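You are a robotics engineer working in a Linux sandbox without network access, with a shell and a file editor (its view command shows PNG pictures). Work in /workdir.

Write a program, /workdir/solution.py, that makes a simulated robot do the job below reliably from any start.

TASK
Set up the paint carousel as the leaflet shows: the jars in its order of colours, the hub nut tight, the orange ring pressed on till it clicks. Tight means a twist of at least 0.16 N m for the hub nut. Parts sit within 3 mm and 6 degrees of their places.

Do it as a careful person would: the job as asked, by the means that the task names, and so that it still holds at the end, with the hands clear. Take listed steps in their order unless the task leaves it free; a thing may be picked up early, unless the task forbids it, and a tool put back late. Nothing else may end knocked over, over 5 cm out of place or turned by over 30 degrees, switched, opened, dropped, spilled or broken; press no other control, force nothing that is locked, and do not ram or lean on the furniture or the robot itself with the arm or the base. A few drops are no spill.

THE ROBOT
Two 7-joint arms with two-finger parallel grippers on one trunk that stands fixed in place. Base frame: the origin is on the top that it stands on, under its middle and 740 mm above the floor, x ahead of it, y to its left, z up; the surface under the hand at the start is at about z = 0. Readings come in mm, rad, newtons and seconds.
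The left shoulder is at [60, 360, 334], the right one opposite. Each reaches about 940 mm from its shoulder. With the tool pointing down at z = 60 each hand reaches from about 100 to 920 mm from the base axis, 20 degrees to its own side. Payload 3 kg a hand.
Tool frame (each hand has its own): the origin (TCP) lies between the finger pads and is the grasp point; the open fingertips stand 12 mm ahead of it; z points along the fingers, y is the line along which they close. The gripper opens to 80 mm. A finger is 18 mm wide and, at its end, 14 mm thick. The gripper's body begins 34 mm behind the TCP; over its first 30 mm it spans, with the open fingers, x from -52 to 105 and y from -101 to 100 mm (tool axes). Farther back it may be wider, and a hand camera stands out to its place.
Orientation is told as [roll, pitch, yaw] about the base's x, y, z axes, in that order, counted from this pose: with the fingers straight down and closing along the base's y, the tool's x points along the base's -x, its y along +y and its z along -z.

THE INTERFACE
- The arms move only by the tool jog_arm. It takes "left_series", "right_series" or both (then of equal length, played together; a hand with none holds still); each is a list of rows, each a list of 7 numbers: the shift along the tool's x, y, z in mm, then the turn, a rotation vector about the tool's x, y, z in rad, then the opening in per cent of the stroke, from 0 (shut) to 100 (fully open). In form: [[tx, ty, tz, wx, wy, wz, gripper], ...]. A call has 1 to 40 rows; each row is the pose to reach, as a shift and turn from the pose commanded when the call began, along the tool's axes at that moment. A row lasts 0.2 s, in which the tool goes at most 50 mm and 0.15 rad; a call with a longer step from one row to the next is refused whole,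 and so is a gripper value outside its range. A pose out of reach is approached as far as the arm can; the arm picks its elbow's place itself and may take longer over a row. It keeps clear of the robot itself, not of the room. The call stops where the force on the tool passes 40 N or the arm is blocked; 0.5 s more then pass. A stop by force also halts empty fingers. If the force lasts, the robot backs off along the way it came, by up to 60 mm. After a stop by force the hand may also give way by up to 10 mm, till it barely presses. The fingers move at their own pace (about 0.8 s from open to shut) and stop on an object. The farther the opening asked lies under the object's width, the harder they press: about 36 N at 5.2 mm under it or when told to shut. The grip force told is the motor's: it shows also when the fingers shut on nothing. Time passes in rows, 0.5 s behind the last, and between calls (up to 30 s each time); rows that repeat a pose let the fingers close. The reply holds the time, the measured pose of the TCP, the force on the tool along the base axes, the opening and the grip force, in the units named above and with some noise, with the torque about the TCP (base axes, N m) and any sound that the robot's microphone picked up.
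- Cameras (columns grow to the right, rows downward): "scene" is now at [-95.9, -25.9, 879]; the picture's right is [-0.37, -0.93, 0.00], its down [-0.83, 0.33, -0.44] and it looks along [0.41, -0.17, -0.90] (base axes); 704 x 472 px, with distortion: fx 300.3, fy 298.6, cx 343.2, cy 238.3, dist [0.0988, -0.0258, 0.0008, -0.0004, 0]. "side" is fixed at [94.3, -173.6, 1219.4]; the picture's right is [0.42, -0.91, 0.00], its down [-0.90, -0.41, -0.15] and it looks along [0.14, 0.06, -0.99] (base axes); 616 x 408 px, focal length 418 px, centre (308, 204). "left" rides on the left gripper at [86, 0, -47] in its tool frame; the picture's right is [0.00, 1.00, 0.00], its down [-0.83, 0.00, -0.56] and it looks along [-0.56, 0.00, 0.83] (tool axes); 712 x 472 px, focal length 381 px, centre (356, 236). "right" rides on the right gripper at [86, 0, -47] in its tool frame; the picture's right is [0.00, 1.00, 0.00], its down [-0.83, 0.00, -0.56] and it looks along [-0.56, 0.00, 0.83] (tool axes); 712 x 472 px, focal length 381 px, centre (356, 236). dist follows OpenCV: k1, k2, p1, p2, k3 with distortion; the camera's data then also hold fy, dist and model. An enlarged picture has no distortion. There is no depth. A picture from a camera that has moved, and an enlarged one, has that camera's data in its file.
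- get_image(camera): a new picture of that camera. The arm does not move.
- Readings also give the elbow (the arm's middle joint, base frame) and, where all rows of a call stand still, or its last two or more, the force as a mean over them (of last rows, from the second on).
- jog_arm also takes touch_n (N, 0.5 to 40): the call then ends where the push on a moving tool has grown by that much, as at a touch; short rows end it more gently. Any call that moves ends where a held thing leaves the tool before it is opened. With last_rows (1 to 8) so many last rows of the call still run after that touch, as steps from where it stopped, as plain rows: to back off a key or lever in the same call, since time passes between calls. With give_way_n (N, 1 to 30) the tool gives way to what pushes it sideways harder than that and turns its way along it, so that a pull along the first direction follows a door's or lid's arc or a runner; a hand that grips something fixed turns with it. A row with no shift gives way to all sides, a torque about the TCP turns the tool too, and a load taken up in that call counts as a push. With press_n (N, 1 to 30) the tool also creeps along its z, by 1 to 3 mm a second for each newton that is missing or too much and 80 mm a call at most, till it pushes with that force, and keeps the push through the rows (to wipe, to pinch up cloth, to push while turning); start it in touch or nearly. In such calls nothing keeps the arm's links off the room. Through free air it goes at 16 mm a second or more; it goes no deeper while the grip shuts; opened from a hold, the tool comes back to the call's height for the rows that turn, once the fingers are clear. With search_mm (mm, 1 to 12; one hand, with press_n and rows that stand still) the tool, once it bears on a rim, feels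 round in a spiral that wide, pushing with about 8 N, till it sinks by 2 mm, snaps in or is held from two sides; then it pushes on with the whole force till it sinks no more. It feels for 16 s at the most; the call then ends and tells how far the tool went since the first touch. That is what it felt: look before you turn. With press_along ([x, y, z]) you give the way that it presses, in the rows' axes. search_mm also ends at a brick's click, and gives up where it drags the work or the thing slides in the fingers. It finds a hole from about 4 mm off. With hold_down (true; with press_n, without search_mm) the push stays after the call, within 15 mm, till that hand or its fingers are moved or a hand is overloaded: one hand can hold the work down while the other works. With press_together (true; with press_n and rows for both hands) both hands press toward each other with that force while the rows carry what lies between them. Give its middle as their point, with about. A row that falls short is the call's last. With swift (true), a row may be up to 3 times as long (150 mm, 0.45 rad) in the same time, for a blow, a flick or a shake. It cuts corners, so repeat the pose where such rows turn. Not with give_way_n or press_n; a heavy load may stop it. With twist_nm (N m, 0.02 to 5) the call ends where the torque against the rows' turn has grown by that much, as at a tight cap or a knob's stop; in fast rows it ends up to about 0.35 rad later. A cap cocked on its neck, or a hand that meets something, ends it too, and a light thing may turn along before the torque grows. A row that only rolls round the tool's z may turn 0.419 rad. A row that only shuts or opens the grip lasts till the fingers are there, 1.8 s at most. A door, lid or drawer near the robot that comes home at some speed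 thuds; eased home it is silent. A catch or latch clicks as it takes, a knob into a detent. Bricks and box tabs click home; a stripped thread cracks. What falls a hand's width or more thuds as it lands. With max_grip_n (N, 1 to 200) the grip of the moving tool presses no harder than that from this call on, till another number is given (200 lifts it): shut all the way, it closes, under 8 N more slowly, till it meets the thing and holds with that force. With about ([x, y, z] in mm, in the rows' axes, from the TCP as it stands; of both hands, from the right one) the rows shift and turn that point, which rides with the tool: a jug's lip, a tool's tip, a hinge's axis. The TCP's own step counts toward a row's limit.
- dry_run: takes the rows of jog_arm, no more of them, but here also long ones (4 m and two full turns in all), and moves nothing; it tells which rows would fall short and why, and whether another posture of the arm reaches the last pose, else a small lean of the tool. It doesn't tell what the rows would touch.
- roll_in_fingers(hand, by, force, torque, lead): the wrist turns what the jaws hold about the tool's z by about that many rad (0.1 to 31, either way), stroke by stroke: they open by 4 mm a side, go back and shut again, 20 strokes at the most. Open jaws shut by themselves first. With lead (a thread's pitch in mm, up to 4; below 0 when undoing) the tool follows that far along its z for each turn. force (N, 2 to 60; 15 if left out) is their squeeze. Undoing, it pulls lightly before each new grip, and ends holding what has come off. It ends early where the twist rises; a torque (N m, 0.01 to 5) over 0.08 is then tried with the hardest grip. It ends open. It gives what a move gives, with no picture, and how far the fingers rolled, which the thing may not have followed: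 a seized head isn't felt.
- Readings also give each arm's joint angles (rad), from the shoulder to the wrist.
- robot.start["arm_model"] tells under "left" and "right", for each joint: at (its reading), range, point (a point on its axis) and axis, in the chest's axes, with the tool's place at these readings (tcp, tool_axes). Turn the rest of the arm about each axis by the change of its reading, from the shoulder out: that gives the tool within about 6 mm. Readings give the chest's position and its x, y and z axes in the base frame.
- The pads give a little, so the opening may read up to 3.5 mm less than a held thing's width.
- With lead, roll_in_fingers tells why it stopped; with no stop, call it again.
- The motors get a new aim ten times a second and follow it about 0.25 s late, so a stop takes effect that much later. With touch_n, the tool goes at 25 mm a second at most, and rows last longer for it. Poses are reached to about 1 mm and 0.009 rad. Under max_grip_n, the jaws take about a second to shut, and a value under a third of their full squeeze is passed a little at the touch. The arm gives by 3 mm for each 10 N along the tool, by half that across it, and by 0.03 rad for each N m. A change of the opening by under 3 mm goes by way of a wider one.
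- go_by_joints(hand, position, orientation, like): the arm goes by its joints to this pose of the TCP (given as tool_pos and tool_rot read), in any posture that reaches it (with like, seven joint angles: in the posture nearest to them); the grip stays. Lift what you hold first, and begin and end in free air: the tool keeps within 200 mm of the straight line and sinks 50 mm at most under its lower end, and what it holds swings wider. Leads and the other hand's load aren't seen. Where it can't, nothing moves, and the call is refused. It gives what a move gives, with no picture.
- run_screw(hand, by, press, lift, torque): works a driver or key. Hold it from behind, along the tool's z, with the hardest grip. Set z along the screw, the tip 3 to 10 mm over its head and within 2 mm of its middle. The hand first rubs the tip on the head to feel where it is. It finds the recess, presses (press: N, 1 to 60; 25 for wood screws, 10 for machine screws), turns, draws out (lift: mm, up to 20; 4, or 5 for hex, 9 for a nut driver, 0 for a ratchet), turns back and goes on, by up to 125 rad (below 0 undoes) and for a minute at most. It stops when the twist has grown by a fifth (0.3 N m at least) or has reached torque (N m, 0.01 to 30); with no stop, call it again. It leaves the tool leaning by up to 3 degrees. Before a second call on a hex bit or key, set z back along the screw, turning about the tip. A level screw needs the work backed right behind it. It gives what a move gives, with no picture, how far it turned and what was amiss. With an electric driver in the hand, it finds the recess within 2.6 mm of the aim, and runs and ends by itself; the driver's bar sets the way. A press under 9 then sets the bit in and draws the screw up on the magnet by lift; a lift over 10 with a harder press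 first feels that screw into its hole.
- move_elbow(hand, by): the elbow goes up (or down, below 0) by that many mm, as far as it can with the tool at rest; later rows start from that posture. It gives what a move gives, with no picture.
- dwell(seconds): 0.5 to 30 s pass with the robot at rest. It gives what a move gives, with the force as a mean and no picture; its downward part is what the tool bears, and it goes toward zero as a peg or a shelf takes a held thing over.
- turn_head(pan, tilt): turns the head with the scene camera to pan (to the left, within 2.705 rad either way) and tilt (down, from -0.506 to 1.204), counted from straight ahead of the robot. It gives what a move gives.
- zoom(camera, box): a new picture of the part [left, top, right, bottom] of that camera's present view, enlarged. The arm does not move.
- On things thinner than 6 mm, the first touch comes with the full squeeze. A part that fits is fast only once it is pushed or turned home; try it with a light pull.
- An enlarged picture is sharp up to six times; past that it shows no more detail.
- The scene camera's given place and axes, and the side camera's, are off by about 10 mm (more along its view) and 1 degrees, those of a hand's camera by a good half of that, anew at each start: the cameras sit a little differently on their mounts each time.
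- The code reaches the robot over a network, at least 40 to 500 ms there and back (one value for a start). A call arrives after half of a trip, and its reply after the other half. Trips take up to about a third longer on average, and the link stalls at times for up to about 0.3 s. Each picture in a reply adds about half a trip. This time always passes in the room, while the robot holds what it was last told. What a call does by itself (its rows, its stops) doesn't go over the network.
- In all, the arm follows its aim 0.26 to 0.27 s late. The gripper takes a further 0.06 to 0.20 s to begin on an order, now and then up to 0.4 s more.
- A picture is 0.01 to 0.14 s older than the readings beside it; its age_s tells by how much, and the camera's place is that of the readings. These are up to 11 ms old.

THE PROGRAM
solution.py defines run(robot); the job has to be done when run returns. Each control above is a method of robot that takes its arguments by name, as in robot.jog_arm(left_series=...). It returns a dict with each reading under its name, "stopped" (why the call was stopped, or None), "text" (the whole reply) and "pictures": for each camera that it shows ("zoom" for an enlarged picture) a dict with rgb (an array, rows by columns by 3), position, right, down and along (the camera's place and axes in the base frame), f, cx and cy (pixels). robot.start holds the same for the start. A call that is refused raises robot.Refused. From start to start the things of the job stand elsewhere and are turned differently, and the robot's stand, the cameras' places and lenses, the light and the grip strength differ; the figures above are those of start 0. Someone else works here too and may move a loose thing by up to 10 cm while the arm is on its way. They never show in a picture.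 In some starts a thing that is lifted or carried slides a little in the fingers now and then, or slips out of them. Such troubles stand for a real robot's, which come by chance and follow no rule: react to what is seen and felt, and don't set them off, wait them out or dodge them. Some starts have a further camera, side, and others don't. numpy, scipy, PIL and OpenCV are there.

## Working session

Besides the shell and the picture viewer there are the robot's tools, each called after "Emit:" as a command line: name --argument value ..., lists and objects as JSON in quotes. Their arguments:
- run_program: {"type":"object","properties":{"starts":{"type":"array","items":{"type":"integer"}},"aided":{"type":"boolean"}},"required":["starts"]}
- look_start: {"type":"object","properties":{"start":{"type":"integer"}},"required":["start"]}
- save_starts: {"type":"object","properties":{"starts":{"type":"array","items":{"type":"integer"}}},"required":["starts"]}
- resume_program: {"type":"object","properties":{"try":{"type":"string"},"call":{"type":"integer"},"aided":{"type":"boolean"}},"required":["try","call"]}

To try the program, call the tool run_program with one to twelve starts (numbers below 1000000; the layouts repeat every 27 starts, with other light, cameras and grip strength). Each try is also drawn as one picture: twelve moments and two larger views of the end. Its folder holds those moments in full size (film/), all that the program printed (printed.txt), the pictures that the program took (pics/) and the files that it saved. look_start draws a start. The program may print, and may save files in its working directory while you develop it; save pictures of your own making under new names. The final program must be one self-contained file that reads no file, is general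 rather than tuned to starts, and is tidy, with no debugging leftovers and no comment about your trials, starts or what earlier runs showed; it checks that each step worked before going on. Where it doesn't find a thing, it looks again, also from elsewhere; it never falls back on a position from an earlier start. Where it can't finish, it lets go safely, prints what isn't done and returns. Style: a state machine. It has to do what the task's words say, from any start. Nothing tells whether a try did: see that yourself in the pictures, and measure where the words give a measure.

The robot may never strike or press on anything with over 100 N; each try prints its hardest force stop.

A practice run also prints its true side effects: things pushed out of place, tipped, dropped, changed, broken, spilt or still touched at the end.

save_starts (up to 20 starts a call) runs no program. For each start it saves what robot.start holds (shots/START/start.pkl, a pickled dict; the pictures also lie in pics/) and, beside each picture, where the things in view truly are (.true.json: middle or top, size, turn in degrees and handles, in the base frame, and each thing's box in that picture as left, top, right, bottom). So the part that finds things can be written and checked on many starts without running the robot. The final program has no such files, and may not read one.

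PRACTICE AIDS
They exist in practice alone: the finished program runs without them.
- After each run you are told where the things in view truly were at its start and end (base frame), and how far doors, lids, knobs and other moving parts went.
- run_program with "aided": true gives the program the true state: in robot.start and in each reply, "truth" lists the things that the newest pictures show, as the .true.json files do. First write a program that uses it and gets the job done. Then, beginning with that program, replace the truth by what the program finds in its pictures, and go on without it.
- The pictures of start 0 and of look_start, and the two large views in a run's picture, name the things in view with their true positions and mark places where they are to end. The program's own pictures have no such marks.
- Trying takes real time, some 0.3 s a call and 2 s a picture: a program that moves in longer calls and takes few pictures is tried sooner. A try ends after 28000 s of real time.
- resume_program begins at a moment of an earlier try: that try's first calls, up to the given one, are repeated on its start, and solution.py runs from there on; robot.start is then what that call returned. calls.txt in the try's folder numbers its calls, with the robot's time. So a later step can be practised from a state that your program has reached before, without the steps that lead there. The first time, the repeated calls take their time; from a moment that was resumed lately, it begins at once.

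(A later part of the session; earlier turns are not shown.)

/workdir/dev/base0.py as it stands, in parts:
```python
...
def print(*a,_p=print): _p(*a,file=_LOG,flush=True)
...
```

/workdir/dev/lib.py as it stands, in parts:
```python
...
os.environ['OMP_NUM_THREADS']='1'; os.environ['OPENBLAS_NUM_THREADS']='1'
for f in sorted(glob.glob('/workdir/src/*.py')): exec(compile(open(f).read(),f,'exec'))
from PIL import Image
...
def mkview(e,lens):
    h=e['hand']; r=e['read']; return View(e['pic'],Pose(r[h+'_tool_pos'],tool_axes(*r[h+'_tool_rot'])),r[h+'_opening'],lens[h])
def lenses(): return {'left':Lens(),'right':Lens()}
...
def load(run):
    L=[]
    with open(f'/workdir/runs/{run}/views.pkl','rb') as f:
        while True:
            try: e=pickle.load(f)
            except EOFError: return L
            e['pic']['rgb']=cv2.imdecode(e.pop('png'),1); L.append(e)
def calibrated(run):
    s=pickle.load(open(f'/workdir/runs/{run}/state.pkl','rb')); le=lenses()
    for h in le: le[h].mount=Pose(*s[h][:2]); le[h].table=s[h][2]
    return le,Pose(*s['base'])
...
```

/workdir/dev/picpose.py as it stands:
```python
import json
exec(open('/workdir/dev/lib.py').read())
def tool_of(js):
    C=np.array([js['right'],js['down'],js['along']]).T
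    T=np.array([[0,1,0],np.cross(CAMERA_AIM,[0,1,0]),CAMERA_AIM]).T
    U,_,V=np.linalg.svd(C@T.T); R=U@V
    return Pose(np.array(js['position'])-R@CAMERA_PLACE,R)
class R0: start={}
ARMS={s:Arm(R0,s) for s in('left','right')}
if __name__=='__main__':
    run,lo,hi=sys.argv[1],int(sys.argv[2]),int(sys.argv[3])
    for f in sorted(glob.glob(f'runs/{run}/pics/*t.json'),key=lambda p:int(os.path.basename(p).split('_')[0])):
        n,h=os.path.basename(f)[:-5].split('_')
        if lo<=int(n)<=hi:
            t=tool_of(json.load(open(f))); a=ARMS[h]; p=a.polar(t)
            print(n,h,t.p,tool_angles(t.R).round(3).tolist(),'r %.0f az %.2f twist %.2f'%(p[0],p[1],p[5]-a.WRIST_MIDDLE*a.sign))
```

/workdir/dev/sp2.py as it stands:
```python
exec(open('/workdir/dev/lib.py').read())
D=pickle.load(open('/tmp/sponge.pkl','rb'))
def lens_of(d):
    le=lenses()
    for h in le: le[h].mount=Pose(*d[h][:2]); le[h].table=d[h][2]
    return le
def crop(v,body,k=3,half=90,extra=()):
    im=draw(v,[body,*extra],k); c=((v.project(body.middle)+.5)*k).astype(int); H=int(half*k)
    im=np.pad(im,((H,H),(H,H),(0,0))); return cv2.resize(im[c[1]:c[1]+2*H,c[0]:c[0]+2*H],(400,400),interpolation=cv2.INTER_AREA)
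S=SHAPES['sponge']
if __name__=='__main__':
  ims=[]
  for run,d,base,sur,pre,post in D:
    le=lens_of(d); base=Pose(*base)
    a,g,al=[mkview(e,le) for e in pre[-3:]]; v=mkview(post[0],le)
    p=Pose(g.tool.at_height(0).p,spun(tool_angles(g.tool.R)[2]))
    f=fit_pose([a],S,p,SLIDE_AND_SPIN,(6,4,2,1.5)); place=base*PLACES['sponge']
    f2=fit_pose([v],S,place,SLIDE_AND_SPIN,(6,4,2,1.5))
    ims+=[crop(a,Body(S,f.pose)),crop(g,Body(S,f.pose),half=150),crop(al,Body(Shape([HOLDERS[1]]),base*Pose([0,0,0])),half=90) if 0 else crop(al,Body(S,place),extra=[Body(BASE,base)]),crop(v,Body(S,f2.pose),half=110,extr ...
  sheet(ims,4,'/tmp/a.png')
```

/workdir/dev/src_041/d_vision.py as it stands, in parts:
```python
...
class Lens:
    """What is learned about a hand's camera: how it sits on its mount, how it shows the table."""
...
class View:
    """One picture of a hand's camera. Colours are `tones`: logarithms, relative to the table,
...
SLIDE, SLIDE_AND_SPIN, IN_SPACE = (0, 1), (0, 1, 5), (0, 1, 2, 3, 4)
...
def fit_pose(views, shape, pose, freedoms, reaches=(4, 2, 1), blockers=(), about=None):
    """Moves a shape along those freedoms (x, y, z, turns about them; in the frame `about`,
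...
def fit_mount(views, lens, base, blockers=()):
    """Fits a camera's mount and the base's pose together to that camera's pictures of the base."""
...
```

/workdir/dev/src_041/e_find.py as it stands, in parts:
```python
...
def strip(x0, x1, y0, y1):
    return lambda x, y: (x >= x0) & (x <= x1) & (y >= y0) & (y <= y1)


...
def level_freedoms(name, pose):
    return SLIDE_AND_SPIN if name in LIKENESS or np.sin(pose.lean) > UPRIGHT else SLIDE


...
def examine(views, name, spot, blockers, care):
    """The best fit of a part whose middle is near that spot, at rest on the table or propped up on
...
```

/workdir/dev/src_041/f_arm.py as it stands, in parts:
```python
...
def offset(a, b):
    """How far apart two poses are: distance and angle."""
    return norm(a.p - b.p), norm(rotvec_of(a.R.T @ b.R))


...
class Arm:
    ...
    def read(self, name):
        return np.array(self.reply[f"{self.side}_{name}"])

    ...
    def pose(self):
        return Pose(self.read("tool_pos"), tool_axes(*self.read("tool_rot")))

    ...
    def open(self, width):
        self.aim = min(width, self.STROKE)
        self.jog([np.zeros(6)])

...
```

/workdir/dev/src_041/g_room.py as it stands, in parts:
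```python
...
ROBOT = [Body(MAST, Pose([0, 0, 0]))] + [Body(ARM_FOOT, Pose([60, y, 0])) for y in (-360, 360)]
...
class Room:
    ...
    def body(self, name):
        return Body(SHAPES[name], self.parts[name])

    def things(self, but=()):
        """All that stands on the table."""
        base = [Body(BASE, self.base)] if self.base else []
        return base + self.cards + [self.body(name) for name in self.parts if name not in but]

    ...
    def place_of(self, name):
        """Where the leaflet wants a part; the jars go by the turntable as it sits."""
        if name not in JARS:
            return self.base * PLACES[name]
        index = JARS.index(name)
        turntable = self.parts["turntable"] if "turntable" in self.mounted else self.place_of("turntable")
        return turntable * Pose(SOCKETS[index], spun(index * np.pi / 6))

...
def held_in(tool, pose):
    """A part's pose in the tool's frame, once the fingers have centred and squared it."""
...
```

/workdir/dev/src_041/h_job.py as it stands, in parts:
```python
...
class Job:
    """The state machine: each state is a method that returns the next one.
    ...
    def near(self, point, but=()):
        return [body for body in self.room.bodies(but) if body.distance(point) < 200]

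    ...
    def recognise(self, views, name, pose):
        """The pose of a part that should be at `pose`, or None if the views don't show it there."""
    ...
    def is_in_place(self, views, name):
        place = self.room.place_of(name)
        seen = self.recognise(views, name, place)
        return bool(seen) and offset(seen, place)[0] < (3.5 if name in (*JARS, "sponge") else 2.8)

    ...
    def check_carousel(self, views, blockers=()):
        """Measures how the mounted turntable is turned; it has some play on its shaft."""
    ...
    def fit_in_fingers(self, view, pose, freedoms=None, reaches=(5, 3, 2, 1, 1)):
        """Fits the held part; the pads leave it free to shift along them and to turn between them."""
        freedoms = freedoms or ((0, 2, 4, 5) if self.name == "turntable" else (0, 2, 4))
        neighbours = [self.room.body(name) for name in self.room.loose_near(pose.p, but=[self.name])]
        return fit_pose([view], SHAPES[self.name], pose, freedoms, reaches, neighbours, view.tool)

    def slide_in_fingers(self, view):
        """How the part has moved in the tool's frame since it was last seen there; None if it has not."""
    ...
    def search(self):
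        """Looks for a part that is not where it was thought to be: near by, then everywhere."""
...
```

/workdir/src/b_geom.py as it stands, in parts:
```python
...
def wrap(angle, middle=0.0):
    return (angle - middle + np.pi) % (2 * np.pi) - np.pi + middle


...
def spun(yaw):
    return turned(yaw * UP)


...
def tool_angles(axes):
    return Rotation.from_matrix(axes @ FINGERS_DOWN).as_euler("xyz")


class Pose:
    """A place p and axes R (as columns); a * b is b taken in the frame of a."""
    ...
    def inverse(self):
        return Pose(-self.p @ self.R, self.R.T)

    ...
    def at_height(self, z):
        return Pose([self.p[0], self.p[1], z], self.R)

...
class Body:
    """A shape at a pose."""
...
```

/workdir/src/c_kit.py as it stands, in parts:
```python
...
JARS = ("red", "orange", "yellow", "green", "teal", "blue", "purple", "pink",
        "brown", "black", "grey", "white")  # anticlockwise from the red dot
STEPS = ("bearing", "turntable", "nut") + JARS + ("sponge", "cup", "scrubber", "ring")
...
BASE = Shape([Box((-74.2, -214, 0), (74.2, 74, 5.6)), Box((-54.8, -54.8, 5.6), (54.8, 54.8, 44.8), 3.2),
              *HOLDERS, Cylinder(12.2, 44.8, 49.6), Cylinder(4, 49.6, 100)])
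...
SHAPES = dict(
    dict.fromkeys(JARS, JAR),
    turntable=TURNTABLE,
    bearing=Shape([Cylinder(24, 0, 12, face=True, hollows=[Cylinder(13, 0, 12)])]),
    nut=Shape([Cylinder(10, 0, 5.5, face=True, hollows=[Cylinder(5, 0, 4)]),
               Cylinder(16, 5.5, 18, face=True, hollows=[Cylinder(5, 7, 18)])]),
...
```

```bash
cd /workdir; python3 - <<'EOF'
import glob,re
for f in sorted(glob.glob('runs/03[6-9]*/log.txt')):
    L=open(f).read().split('\n')
    for i,l in enumerate(L):
        if l.startswith('   SLIDE'):
            al=next(x for x in L[i::-1] if x.startswith('ALIGN'))
            rest=L[i+1:i+12]; k=next((j for j,x in enumerate(rest) if x.startswith('RELEASE')),11); rest=rest[:k]
            print(f[5:-8],al.split()[1],L[i-1].strip(),re.sub(' +',' ',l)[:40],'| press',sum('press_n' in x for x in rest),[re.sub(' +',' ',x) for x in rest if x.startswith(('   seat','SET_'))])
EOF
cat > dev/sp5.py <<'EOF'
exec(open('/workdir/dev/sp2.py').read().split("if __name__")[0])
class R0: start={}
Job.is_holding=lambda s:True
for run,d,base,sur,pre,post in D:
  le=lens_of(d); base=Pose(*base)
  for i,e in enumerate(pre):
    if e['tag']!='grasp': continue
    a,g,al=[mkview(e,le) for e in pre[i-1:i+2]]
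    p=Pose(g.tool.at_height(0).p,spun(tool_angles(g.tool.R)[2]+(np.pi/2 if e['read'][e['hand']+'_opening']>44 else 0)))
    fa=fit_pose([a],S,p,SLIDE_AND_SPIN,(6,4,2,1.5))
    j=Job(R0); j.name='sponge'; j.held=held_in(g.tool,fa.pose)
    fit=j.fit_in_fingers(g,g.tool*j.held,reaches=(3,2,1,1)); j.held_as_seen=g.tool.inverse()*fit.pose
    print(run,'q %.2f'%fa.quality,j.held.p,j.held_as_seen.p,'%.3f'%offset(j.held,j.held_as_seen)[1],fit[1:]); j.slide_in_fingers(al)
EOF
python3 dev/sp5.py
```

```text
036_start110 sponge slid 0.34 0.57 0.65 0.58 0.64  SLIDE [0.01 0.01 3.63] 0.0 | press 0 ['SET_DOWN sponge real 266']
036_start113 ring slid 0.49 0.66 0.36 0.72 0.55  SLIDE [0. 0. 1.5] 0.0 | press 1 []
036_start116 sponge slid 0.52 0.57 0.54 0.87 0.91  SLIDE [0.94 0. 0.93] 0.0417260980282024 | press 0 ['SET_DOWN sponge real 383']
037_start139 yellow slid 0.46 0.63 0.53 0.59 0.58  SLIDE [0. 0. 0.09] 0.0 | press 0 ['SET_DOWN yellow real 217']
038_start116 nut slid 0.41 0.76 0.16 0.66 0.40  SLIDE [ 0. -0. -0.96] 0.0 | press 0 ['SET_DOWN nut real 157']
038_start116 sponge slid 0.62 0.50 0.48 0.83 0.85  SLIDE [ 0.26 -0.01 -1.54] 0.07242205138 | press 2 [' seat [-1.27 -1.6 -1.07]']
038_start118 red slid 0.72 1.00 0.54 0.80 0.72  SLIDE [-0. -0. -0.88] 0.0 | press 0 ['SET_DOWN red real 1011']
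038_start118 sponge slid 0.68 0.84 0.80 0.85 0.91  SLIDE [ 0. -0. 1.64] 0.0 | press 2 [' seat [-0.56 0.39 -3.94]']
038_start118 cup slid 0.61 0.77 0.45 0.85 0.83  SLIDE [ 0. -0. 1.62] 0.0 | press 0 ['SET_DOWN cup real 1946']
038_start120 sponge slid 0.45 0.51 0.47 0.71 0.71  SLIDE [-3.45 0. 4.62] 0.003418421766666 | press 2 [' seat [ 0.67 4.91 -7.75]']
038_start89 nut slid 0.56 0.70 0.22 0.76 0.54  SLIDE [ 0. -0. -0.49] 0.0 | press 0 ['SET_DOWN nut real 158']
038_start89 sponge slid 0.57 0.51 0.51 0.87 0.81  SLIDE [1.12 0. 1.08] 0.0637924062679628 | press 0 ['SET_DOWN sponge real 306']
038_start89 cup slid 0.61 0.93 0.86 0.86 0.79  SLIDE [ 0. -0. -2.23] 0.0 | press 0 ['SET_DOWN cup real 389']
038_start89 grey slid 0.43 0.39 0.46 0.66 0.45  SLIDE [-1.75 -0. -1.18] 0.0571318258383 | press 1 [' seat [1.14 0.91 0.39]']
039_start139 nut slid 0.17 0.33 0.34 0.27 0.72  SLIDE [-0.41 0.03 0.98] 0.3686984469721 | press 0 ['SET_DOWN nut real 447']
038_start116 q 0.98 [ 0.61 -0.   24.5 ] [ 1.12 -0.   23.33] 0.017 (np.float64(0.7580645161290323), 62)
   slid 0.77 0.55 0.62 0.81 0.82
038_start118 q 0.92 [-0.99  0.   25.4 ] [-1.55 -0.   25.17] 0.031 (np.float64(0.9054054054054054), 74)
   slid 0.64 0.81 0.78 0.91 0.90
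   SLIDE [ 0.45 -0.    1.99] 0.018063646445513698
038_start120 q 0.93 [ 0.45 -0.   24.  ] [-3.06  0.   25.73] 0.050 (np.float64(0.6931818181818182), 88)
   slid 0.60 0.60 0.58 0.52 0.55
038_start120 q 0.86 [ 0.98 -0.   25.  ] [ 2.5   0.   24.38] 0.019 (np.float64(0.5581395348837209), 86)
   slid 0.52 0.43 0.43 0.62 0.69
038_start89 q 0.90 [-0.25  0.   23.8 ] [-1.37  0.   22.37] 0.099 (np.float64(0.90625), 64)
   slid 0.69 0.68 0.65 0.94 1.00
   SLIDE [1.09 0.04 0.79] 0.05723281173027596
038_start89 q 0.74 [-1.52 -0.   25.31] [-2.57  0.   23.84] 0.065 (np.float64(0.7777777777777778), 63)
   slid 0.78 0.81 0.79 0.92 0.92
```

```bash
cd /workdir; python3 - <<'EOF'
import glob,re,numpy as np
n=0
for f in sorted(glob.glob('runs/0[23]*/log.txt')):
    L=open(f).read().split('\n'); g=None; st=''
    for i,l in enumerate(L):
        if l[:1].isupper(): st=l.split()[0]; nm=l.split()[1]
        m=re.search(r"'TRUE', \[.*?\], (\S+), (\S+), 'in tool', (\[.*?\])",l)
        if st=='APPROACH': g=None
        if m and st=='GRASP': g=np.array(eval(m.group(3))),float(m.group(2))
        if m and st=='ALIGN' and g is not None:
            d=np.array(eval(m.group(3)))-g[0]; n+=1
            s=[re.sub(' +',' ',x)[:42] for x in L[i+1:i+3] if x.startswith(('   SLIDE','   slid'))]
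            if g[1]<10 and (np.abs(d).max()>1.6 or float(m.group(2))>2 or len(s)>1): print(f[5:-8],nm,d.round(1),m.group(2),s)
            g=None
print(n)
EOF
```

```text
029_start27 blue [-0.5 -0.2  0.1] 77 [' slid [-1.57 -0. -4.04] 0.175 q 0.55 0.79']
029_start28 white [ 0.4 -0.6 -0.1] 78 [' slid [-0.93 0. 0.85] 0.034 q 0.53 0.61']
029_start29 scrubber [-0.1  0.9 -0.5] 80 [' slid [-0.18 -0. 0.62] 0.005 q 0.74 0.68']
029_start29 cup [ 0.2  0.2 -0.5] 79 [' slid [ 1.11 0. -1.51] 0.025 q 0.61 0.75']
029_start31 bearing [ 0.6  0.1 -0.5] 78 [' slid [-1.2 0. 1.05] 0.002 q 0.76 0.80']
032_start81 cup [ 0.7  0.3 -0.5] 1 [' slid 0.50 0.64 0.54 0.58 0.58', ' SLIDE [0. 0. 0.22] 0.0']
032_start81 scrubber [-0.5 -0.6  3.8] 0 [' slid 0.35 0.36 0.49 0.42 0.47', ' SLIDE [-0.01 -0.03 4.72] 0.0']
033_start89 bearing [0.1 1.  5.3] 0 [' slid 0.52 0.40 0.79 0.57 0.75', ' SLIDE [-0.01 0.02 5.7 ] 0.0']
037_start139 yellow [-0.3  0.5  0.3] 0 [' slid 0.46 0.63 0.53 0.59 0.58', ' SLIDE [0. 0. 0.09] 0.0']
518
```

```bash
cd /workdir; cat > dev/sp6.py <<'EOF'
import sys
src=open('/workdir/dev/picpose.py').read().split("if __name__")[0]
lib=open('/workdir/dev/lib.py').read().replace('/workdir/src/',sys.argv[1])
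exec(src.replace("exec(open('/workdir/dev/lib.py').read())","exec(lib)"))
d='runs/041_start23/pics/'; lens=Lens()
def V(n,op=80,kind='left',tool=None):
    js=json.load(open(f'{d}{n:03d}_{kind}.json')); js['rgb']=np.array(Image.open(f'{d}{n:03d}_{kind}.png').convert('RGB'))
    return View(js,tool or tool_of(js),op,lens)
ns=sorted(int(os.path.basename(p).split('_')[0]) for p in glob.glob(d+'*_left.png'))[1:6]
views=[V(n) for n in ns]; f=fit_mount(views,lens,Pose([270,-10,0]),ROBOT); print(ns,f.pose.p,f.pose.yaw,f[1:],lens.mount.p)
j=Job(R0); j.name='sponge'; r=j.room; r.base=Pose([270,-10,0]); Job.is_holding=lambda s:True
for n in STEPS[:15]: r.parts[n]=r.place_of(n); r.mounted.add(n)
for a,g,al in((970,975,982),(1005,1011,1014)):
    a,g,al=V(a,60),V(g,36),V(al,36)
    p=j.recognise([a],'sponge',Pose(g.tool.at_height(0).p,spun(tool_angles(g.tool.R)[2])))
    j.held=g.tool.inverse()*p
    fit=j.fit_in_fingers(g,p,reaches=(3,2,1,1)); j.held_as_seen=g.tool.inverse()*fit.pose
    print(j.held.p,j.held_as_seen.p,fit[1:]); j.slide_in_fingers(al)
    print('over holder',(al.tool*j.held).p-r.place_of('sponge').p)
print(j.is_in_place([V(1022,48)],'sponge'))
for n in STEPS[16:]: r.parts[n]=r.place_of(n); r.mounted.add(n)
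print(j.is_in_place([V(1107),V(1110)],'sponge'),j.is_in_place([V(1114),V(1117)],'sponge'))
Z=[V(n+1,80,'zoom',V(n).tool) for n in(1120,1124,1128)]
print(j.is_in_place(Z,'sponge')); pl=r.place_of('sponge'); sp=Body(SHAPES['sponge'],pl).middle
f=examine(Z,'sponge',sp,j.near(sp,['sponge']),2); print(f.pose.p-pl.p,f.pose.lean,f[1:])
for vs in (Z,Z[:2],Z[1:],[V(1107),V(1110)],[V(1022,48)]):
    f=fit_pose(vs,SHAPES['sponge'],pl,range(6),(6,4,3,2,1.5),j.near(sp,['sponge'])); print(f.pose.p-pl.p,f.pose.lean,f[1:])
EOF
python3 dev/sp6.py /workdir/dev/src_041/; echo; python3 dev/sp6.py /workdir/src/; sed -n '/^def level_freedoms/,/^def sightings/p' src/e_find.py
```

```text
[9, 13, 39, 42, 46] [268.73  -9.94   0.  ] -0.0005644264789862568 (np.float64(0.718645948945616), 1802) [ 1.93 -0.51 -2.31]
   recognise sponge [277.41 538.09   0.  ] [-0.73 -0.12  0.  ] 0.002 q 0.65 n 86 [ 0.06 -0.   -0.52] 0.1955063
[ 0.52  0.63 25.37] [-6.56  0.63 27.74] (np.float64(0.6216216216216216), 74)
   slid 0.66 0.65 0.65 0.69 0.50
over holder [-4.59 -1.17 72.78]
   recognise sponge [458.16 379.4    0.  ] [-0.58 -0.04  0.  ] 0.002 q 0.57 n 86 [-0.01  0.01 -0.54] 0.5874917
[ 0.42 -0.6  25.13] [-3.98 -0.6  23.55] (np.float64(0.6571428571428571), 70)
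   slid 0.63 0.62 0.58 0.84 0.90
   SLIDE [1.3  0.02 0.14] 0.041024450046499336
over holder [-3.25  0.74 57.95]
   recognise sponge [ 307.7  -184.96    5.  ] [-2.3   0.04  0.  ] 0.020 q 0.56 n 68 [ 0.1   0.02 -0.57] 0.22912914
True
   recognise sponge [ 308.43 -184.42    5.  ] [-1.57  0.58  0.  ] 0.034 q 0.43 n 136 [-0.09  0.01 -0.56] 0.9752664
   recognise sponge [ 308.7  -183.25    5.  ] [-1.3   1.75  0.  ] 0.053 q 0.53 n 136 [ 0.05  0.01 -0.56] 0.3108089
True True
   recognise sponge [ 309.32 -182.44    5.  ] [-0.68  2.56  0.  ] 0.102 q 0.28 n 204 [ 0.12  0.02 -0.56] 0.2212038
False
   examine [ 310. -185.   18.] -> [ 307.7 -181.4   21.4] [-0.03 -0.17  0.99] q 0.81 n 235 [0.89 0.02] | 0.2:0.81 0.2:0.81 0.2:0.77 0.2:0.77
[-1.96  5.85  3.55] 0.17271197659997947 (np.float64(0.8120041208771559), 235)
[-1.85  5.82  3.68] 0.174886667350949 (np.float64(0.7191489361702128), 235)
[-2.02  5.92  3.4 ] 0.17577609364825325 (np.float64(0.7189542483660131), 153)
[-1.42  5.78  4.22] 0.1942630810573594 (np.float64(0.7142857142857143), 154)
[-1.86  6.16  4.28] 0.18869817602897707 (np.float64(0.7514792899408284), 169)
[-2.06  7.06  4.22] 0.24422260985587635 (np.float64(0.9090909090909091), 66)

[9, 13, 39, 42, 46] [268.73  -9.94   0.  ] -0.0005644264789862568 (np.float64(0.718645948945616), 1802) [ 1.93 -0.51 -2.31]
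   recognise sponge [278.04 539.15   0.  ] [-0.09  0.93  0.  ] 0.006 q 0.84 n 86 [ 0.07 -0.   -0.53] 0.15359603
[-0.71  0.62 25.37] [-0.4   0.62 22.85] (np.float64(0.6388888888888888), 72)
   slid 0.56 0.62 0.45 0.67 0.60
over holder [-4.6   0.06 72.81]
   recognise sponge [458.43 378.58   0.  ] [-0.31 -0.85  0.  ] 0.008 q 0.81 n 86 [-0.01  0.01 -0.54] 0.5728283
[-0.43 -0.78 25.13] [-1.4  -0.78 24.09] (np.float64(0.8309859154929577), 71)
   slid 0.58 0.69 0.62 0.81 0.84
   SLIDE [ 1.49  0.02 -0.17] 0.03611521665927784
over holder [-3.07  1.59 57.94]
   recognise sponge [ 307.65 -185.09    5.  ] [-2.35 -0.09 -0.  ] 0.033 q 0.56 n 68 [ 0.1   0.02 -0.57] 0.23401895
True
   recognise sponge [ 308.44 -183.28    5.  ] [-1.56  1.72 -0.  ] 0.014 q 0.51 n 136 [-0.1   0.01 -0.56] 1.0112885
   recognise sponge [ 308.56 -183.17    5.  ] [-1.44  1.83  0.  ] 0.027 q 0.54 n 136 [ 0.06  0.01 -0.56] 0.274032
True True
   recognise sponge [ 309.23 -183.6     5.  ] [-0.77  1.4   0.  ] 0.098 q 0.25 n 204 [ 0.12  0.02 -0.56] 0.22441384
False
   examine [ 310. -185.   18.] -> [ 307.8 -181.4   22.7] [-0.06 -0.19  0.98] q 0.88 n 253 [0.89 0.01] | 0.2:0.88 0.2:0.84 0.2:0.83 0.2:0.83
[-1.42  6.13  4.93] 0.20127536218416828 (np.float64(0.8797201899530219), 253)
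[-1.56  5.75  4.67] 0.16568113236084636 (np.float64(0.7984189723320159), 253)
[-1.56  5.83  4.55] 0.1671440168050515 (np.float64(0.8493975903614458), 166)
[-1.46  5.92  4.82] 0.1848505659951807 (np.float64(0.803680981595092), 163)
[-1.84  5.76  5.13] 0.1647911462835594 (np.float64(0.7386363636363636), 176)
[-2.11  5.94  5.89] 0.25289467671108284 (np.float64(0.9411764705882353), 68)
def level_freedoms(name, pose):
    return SLIDE_AND_SPIN if name in LIKENESS or np.sin(pose.lean) > UPRIGHT else SLIDE


Sighting = namedtuple("Sighting", "kind pose quality tone")


def sightings(views, names, known):
```

```bash
cd /workdir; cat > dev/endcheck.py <<'EOF'
exec(open('/workdir/dev/picpose.py').read().split("if __name__")[0])
import builtins; pr=builtins.print; print=lambda *a:None
for arg in sys.argv[1:]:
    run,x,y=arg.split(','); d=f'runs/{run}/pics/'; le=lenses(); base=Pose([float(x),float(y),0])
    P=sorted((int(n),h) for n,h in (os.path.basename(p)[:-4].split('_') for p in glob.glob(d+'*t.png')) if int(n))
    def V(n,h):
        js=json.load(open(f'{d}{n:03d}_{h}.json')); js['rgb']=np.array(Image.open(f'{d}{n:03d}_{h}.png').convert('RGB'))
        return View(js,tool_of(js),80,le[h])
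    h=P[-1][1]; f=fit_mount([V(*p) for p in P if p[1]==h and p in P[:10]],le[h],base,ROBOT)
    j=Job(R0); r=j.room; r.base=f.pose
    for n in STEPS: r.parts[n]=r.place_of(n); r.mounted.add(n)
    vs=[V(*p) for p in P[-3:] if p[1]==h]
    r.base=fit_pose(vs,BASE,r.base,SLIDE_AND_SPIN,(4,3,2,1.5),r.things()[1:]).pose
    out=[]
    for n in('sponge','ring','nut'):
        pl=r.place_of(n); g=fit_pose(vs,SHAPES[n],pl,range(6) if n=='sponge' else IN_SPACE,(6,4,3,2,1.5),j.near(pl.p,[n]))
        out.append('%s %s lean %.1f%s q %.2f'%(n,(g.pose.p-pl.p).round(1).tolist(),np.degrees(g.pose.lean),' turn %.1f'%np.degrees(wrap(g.pose.yaw-pl.yaw)) if n=='sponge' else '',g.quality))
    pr(run,len(vs),' | '.join(out))
EOF
python3 dev/endcheck.py 040_start14,370,-110 040_start15,370,-160 040_start16,370,-10 040_start17,370,-110 041_start18,370,-110 041_start19,370,190 041_start20,370,-160 041_start21,370,-110 041_start22,370,-110
```

```text
040_start14 3 sponge [0.6, -3.0, 4.5] lean 10.5 turn 0.6 q 0.66 | ring [0.3, -0.3, 0.1] lean 1.0 q 0.77 | nut [1.0, 0.3, -1.1] lean 5.6 q 0.73
040_start15 3 sponge [-0.1, -1.1, -0.2] lean 3.5 turn 0.0 q 0.69 | ring [0.6, 0.4, 0.6] lean 0.5 q 0.69 | nut [0.2, -0.2, 0.4] lean 3.5 q 0.77
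040_start16 3 sponge [-0.4, 0.3, 1.7] lean 2.5 turn 0.9 q 0.75 | ring [0.2, -0.1, 0.5] lean 0.2 q 0.80 | nut [-0.6, 0.8, 0.2] lean 2.2 q 0.77
040_start17 3 sponge [1.2, -0.8, -0.4] lean 4.0 turn 0.1 q 0.72 | ring [0.2, -0.6, -0.1] lean 0.6 q 0.76 | nut [1.0, 0.1, -1.3] lean 3.8 q 0.80
041_start18 3 sponge [0.2, 0.9, 0.3] lean 2.1 turn -0.4 q 0.77 | ring [0.6, 0.1, 0.6] lean 1.0 q 0.76 | nut [0.1, 0.3, 0.5] lean 2.7 q 0.79
041_start19 3 sponge [0.0, -0.8, -0.9] lean 3.4 turn 0.1 q 0.75 | ring [-0.6, -0.0, -0.5] lean 0.5 q 0.76 | nut [-0.1, -0.1, -0.8] lean 2.7 q 0.81
041_start20 3 sponge [-0.5, 0.7, 0.0] lean 3.2 turn 0.1 q 0.77 | ring [0.5, 0.1, 0.3] lean 0.1 q 0.68 | nut [0.3, 0.1, 0.1] lean 3.3 q 0.78
041_start21 3 sponge [-0.8, 3.8, 4.4] lean 9.3 turn 0.1 q 0.65 | ring [-0.5, 0.3, -0.2] lean 0.5 q 0.76 | nut [0.3, -0.0, -1.0] lean 3.3 q 0.81
041_start22 3 sponge [-0.4, -0.8, 0.1] lean 3.2 turn -0.1 q 0.67 | ring [0.5, -0.3, -0.1] lean 1.9 q 0.72 | nut [0.3, -0.2, -0.7] lean 3.6 q 0.75
```

```bash
cd /workdir; cat > dev/ver1.py <<'EOF'
exec(open('/workdir/dev/picpose.py').read().split("if __name__")[0])
import builtins; pr=builtins.print; print=lambda *a:None
for run in sys.argv[1:]:
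    le,base=calibrated(run); L=load(run); j=Job(R0); r=j.room; r.base=base
    def test(n,vs,tag):
        pl=r.place_of(n); bl=j.near(pl.p,[n])
        f=fit_pose(vs,SHAPES[n],pl,level_freedoms(n,pl),(6,4,2,1.5),bl)
        g=fit_pose(vs,SHAPES[n],pl,range(6) if n=='sponge' else IN_SPACE,(6,4,3,2,1.5),bl)
        if n in('sponge',) or g.pose.lean>0.09 or offset(g.pose,pl)[0]>3.5 or g.quality-f.quality>0.2:
            pr(run,tag,n,'level %.1f q %.2f free %s lean %.2f gain %.2f'%(offset(f.pose,pl)[0],f.quality,(g.pose.p-pl.p).round(1).tolist(),g.pose.lean,g.quality-f.quality))
    for e in L:
        if e['tag']=='verify':
            n=e['name']; v=mkview(e,le); r.parts[n]=r.place_of(n)
            if n in(*JARS,'turntable'): j.check_carousel([v],[r.body(n)] if n in JARS else [])
            if n!='turntable': r.parts[n]=r.place_of(n); test(n,[v],'verify')
            r.mounted.add(n)
    vs=[mkview(e,le) for e in L if e['tag']=='inspect'][-2:]
    if vs:
        j.check_carousel(vs)
        for n in('nut',*JARS,'sponge','ring'): test(n,vs,'inspect')
EOF
python3 dev/ver1.py 038_start116 038_start118 038_start120 038_start89
```

```text
038_start116 verify red level 1.1 q 0.52 free [0.0, -0.1, 2.4] lean 0.12 gain -0.02
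038_start116 verify green level 1.3 q 0.51 free [-3.5, 2.2, 2.7] lean 0.05 gain 0.06
038_start116 verify blue level 2.0 q 0.43 free [2.5, 1.7, 2.3] lean 0.08 gain 0.12
038_start116 verify brown level 1.9 q 0.47 free [-0.1, -0.6, 2.4] lean 0.11 gain 0.13
038_start116 verify black level 1.3 q 0.58 free [4.2, -0.8, 2.2] lean 0.08 gain -0.01
038_start116 verify sponge level 2.0 q 0.79 free [-1.4, -0.8, 1.2] lean 0.04 gain 0.18
038_start116 verify scrubber level 1.5 q 0.73 free [0.5, -4.1, 1.1] lean 0.05 gain 0.08
038_start116 inspect nut level 0.4 q 0.60 free [1.3, 0.2, -0.7] lean 0.12 gain -0.02
038_start116 inspect green level 0.0 q 0.54 free [0.1, -3.3, -1.7] lean 0.09 gain 0.03
038_start116 inspect brown level 0.9 q 0.44 free [2.9, 4.3, -1.5] lean 0.15 gain 0.06
038_start116 inspect sponge level 1.7 q 0.49 free [0.5, -3.0, -3.4] lean 0.10 gain 0.04
038_start118 verify yellow level 0.4 q 0.58 free [-1.4, 1.7, 1.8] lean 0.15 gain -0.06
038_start118 verify teal level 1.1 q 0.48 free [-1.5, -0.8, 2.2] lean 0.15 gain 0.09
038_start118 verify black level 1.4 q 0.44 free [3.4, -2.2, 2.0] lean 0.07 gain 0.14
038_start118 verify grey level 1.9 q 0.51 free [4.2, 1.0, 2.1] lean 0.07 gain 0.10
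038_start118 verify sponge level 0.8 q 0.87 free [-0.7, 0.6, 0.3] lean 0.04 gain 0.10
038_start118 verify cup level 9.3 q 0.25 free [3.4, 20.4, -5.1] lean 0.42 gain 0.07
038_start118 inspect nut level 0.1 q 0.74 free [1.1, 0.4, 0.6] lean 0.13 gain -0.11
038_start118 inspect sponge level 1.2 q 0.77 free [0.0, -1.1, -1.2] lean 0.08 gain 0.09
038_start120 verify green level 2.3 q 0.59 free [-6.3, 1.1, 3.8] lean 0.04 gain -0.08
038_start120 verify teal level 0.6 q 0.54 free [-1.2, 1.9, 2.8] lean 0.16 gain -0.04
038_start120 verify blue level 1.3 q 0.65 free [3.2, 4.4, 2.6] lean 0.09 gain -0.08
038_start120 verify black level 1.1 q 0.63 free [3.0, -3.8, 0.7] lean 0.19 gain -0.02
038_start120 verify sponge level 1.4 q 0.90 free [1.1, -0.2, -0.0] lean 0.05 gain 0.10
038_start120 verify scrubber level 0.9 q 0.71 free [1.4, 4.2, -0.2] lean 0.13 gain 0.17
038_start120 inspect sponge level 0.8 q 0.76 free [0.0, -0.2, 0.5] lean 0.06 gain 0.09
038_start89 verify blue level 1.6 q 0.59 free [4.4, 4.1, 3.5] lean 0.12 gain -0.07
038_start89 verify brown level 0.8 q 0.49 free [3.2, -2.4, 4.2] lean 0.02 gain 0.00
038_start89 verify black level 0.2 q 0.52 free [5.1, -2.3, 3.9] lean 0.08 gain 0.02
038_start89 verify sponge level 0.9 q 0.71 free [-0.5, 0.2, 0.9] lean 0.04 gain 0.24
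038_start89 verify scrubber level 1.4 q 0.77 free [2.0, -3.3, 1.1] lean 0.04 gain 0.06
038_start89 inspect nut level 0.1 q 0.77 free [0.8, 1.4, 0.5] lean 0.16 gain -0.16
038_start89 inspect pink level 1.3 q 0.49 free [0.5, 1.3, 1.6] lean 0.11 gain 0.03
038_start89 inspect brown level 0.4 q 0.57 free [3.3, 4.3, 0.6] lean 0.17 gain -0.04
038_start89 inspect sponge level 1.3 q 0.66 free [-0.3, -0.3, 0.2] lean 0.07 gain -0.02
```

```bash
cd /workdir; python3 - <<'EOF'
from PIL import Image, ImageDraw
rows=[('040_start14',931,937,940),('041_start21',789,795,798),('040_start17',864,870,873),('041_start22',858,864,867)]
im=Image.new('RGB',(1600,1140))
for c,(r,*ns) in enumerate(rows):
    for k,(n,(x,y,h)) in enumerate(zip(ns,[(175,165,115),(492,237,55),(228,257,50)])):
        t=Image.open(f'runs/{r}/pics/{n}_left.png').convert('RGB').crop((x-h,y-h,x+h,y+h)).resize((400,380),Image.BICUBIC).point(lambda v:int(255*(v/255)**0.7))
        ImageDraw.Draw(t).text((4,4),f'{r} {n}',fill=(255,0,0)); im.paste(t,(c*400,k*380))
im.save('/tmp/a.png')
EOF
```

```text
(no output)
```

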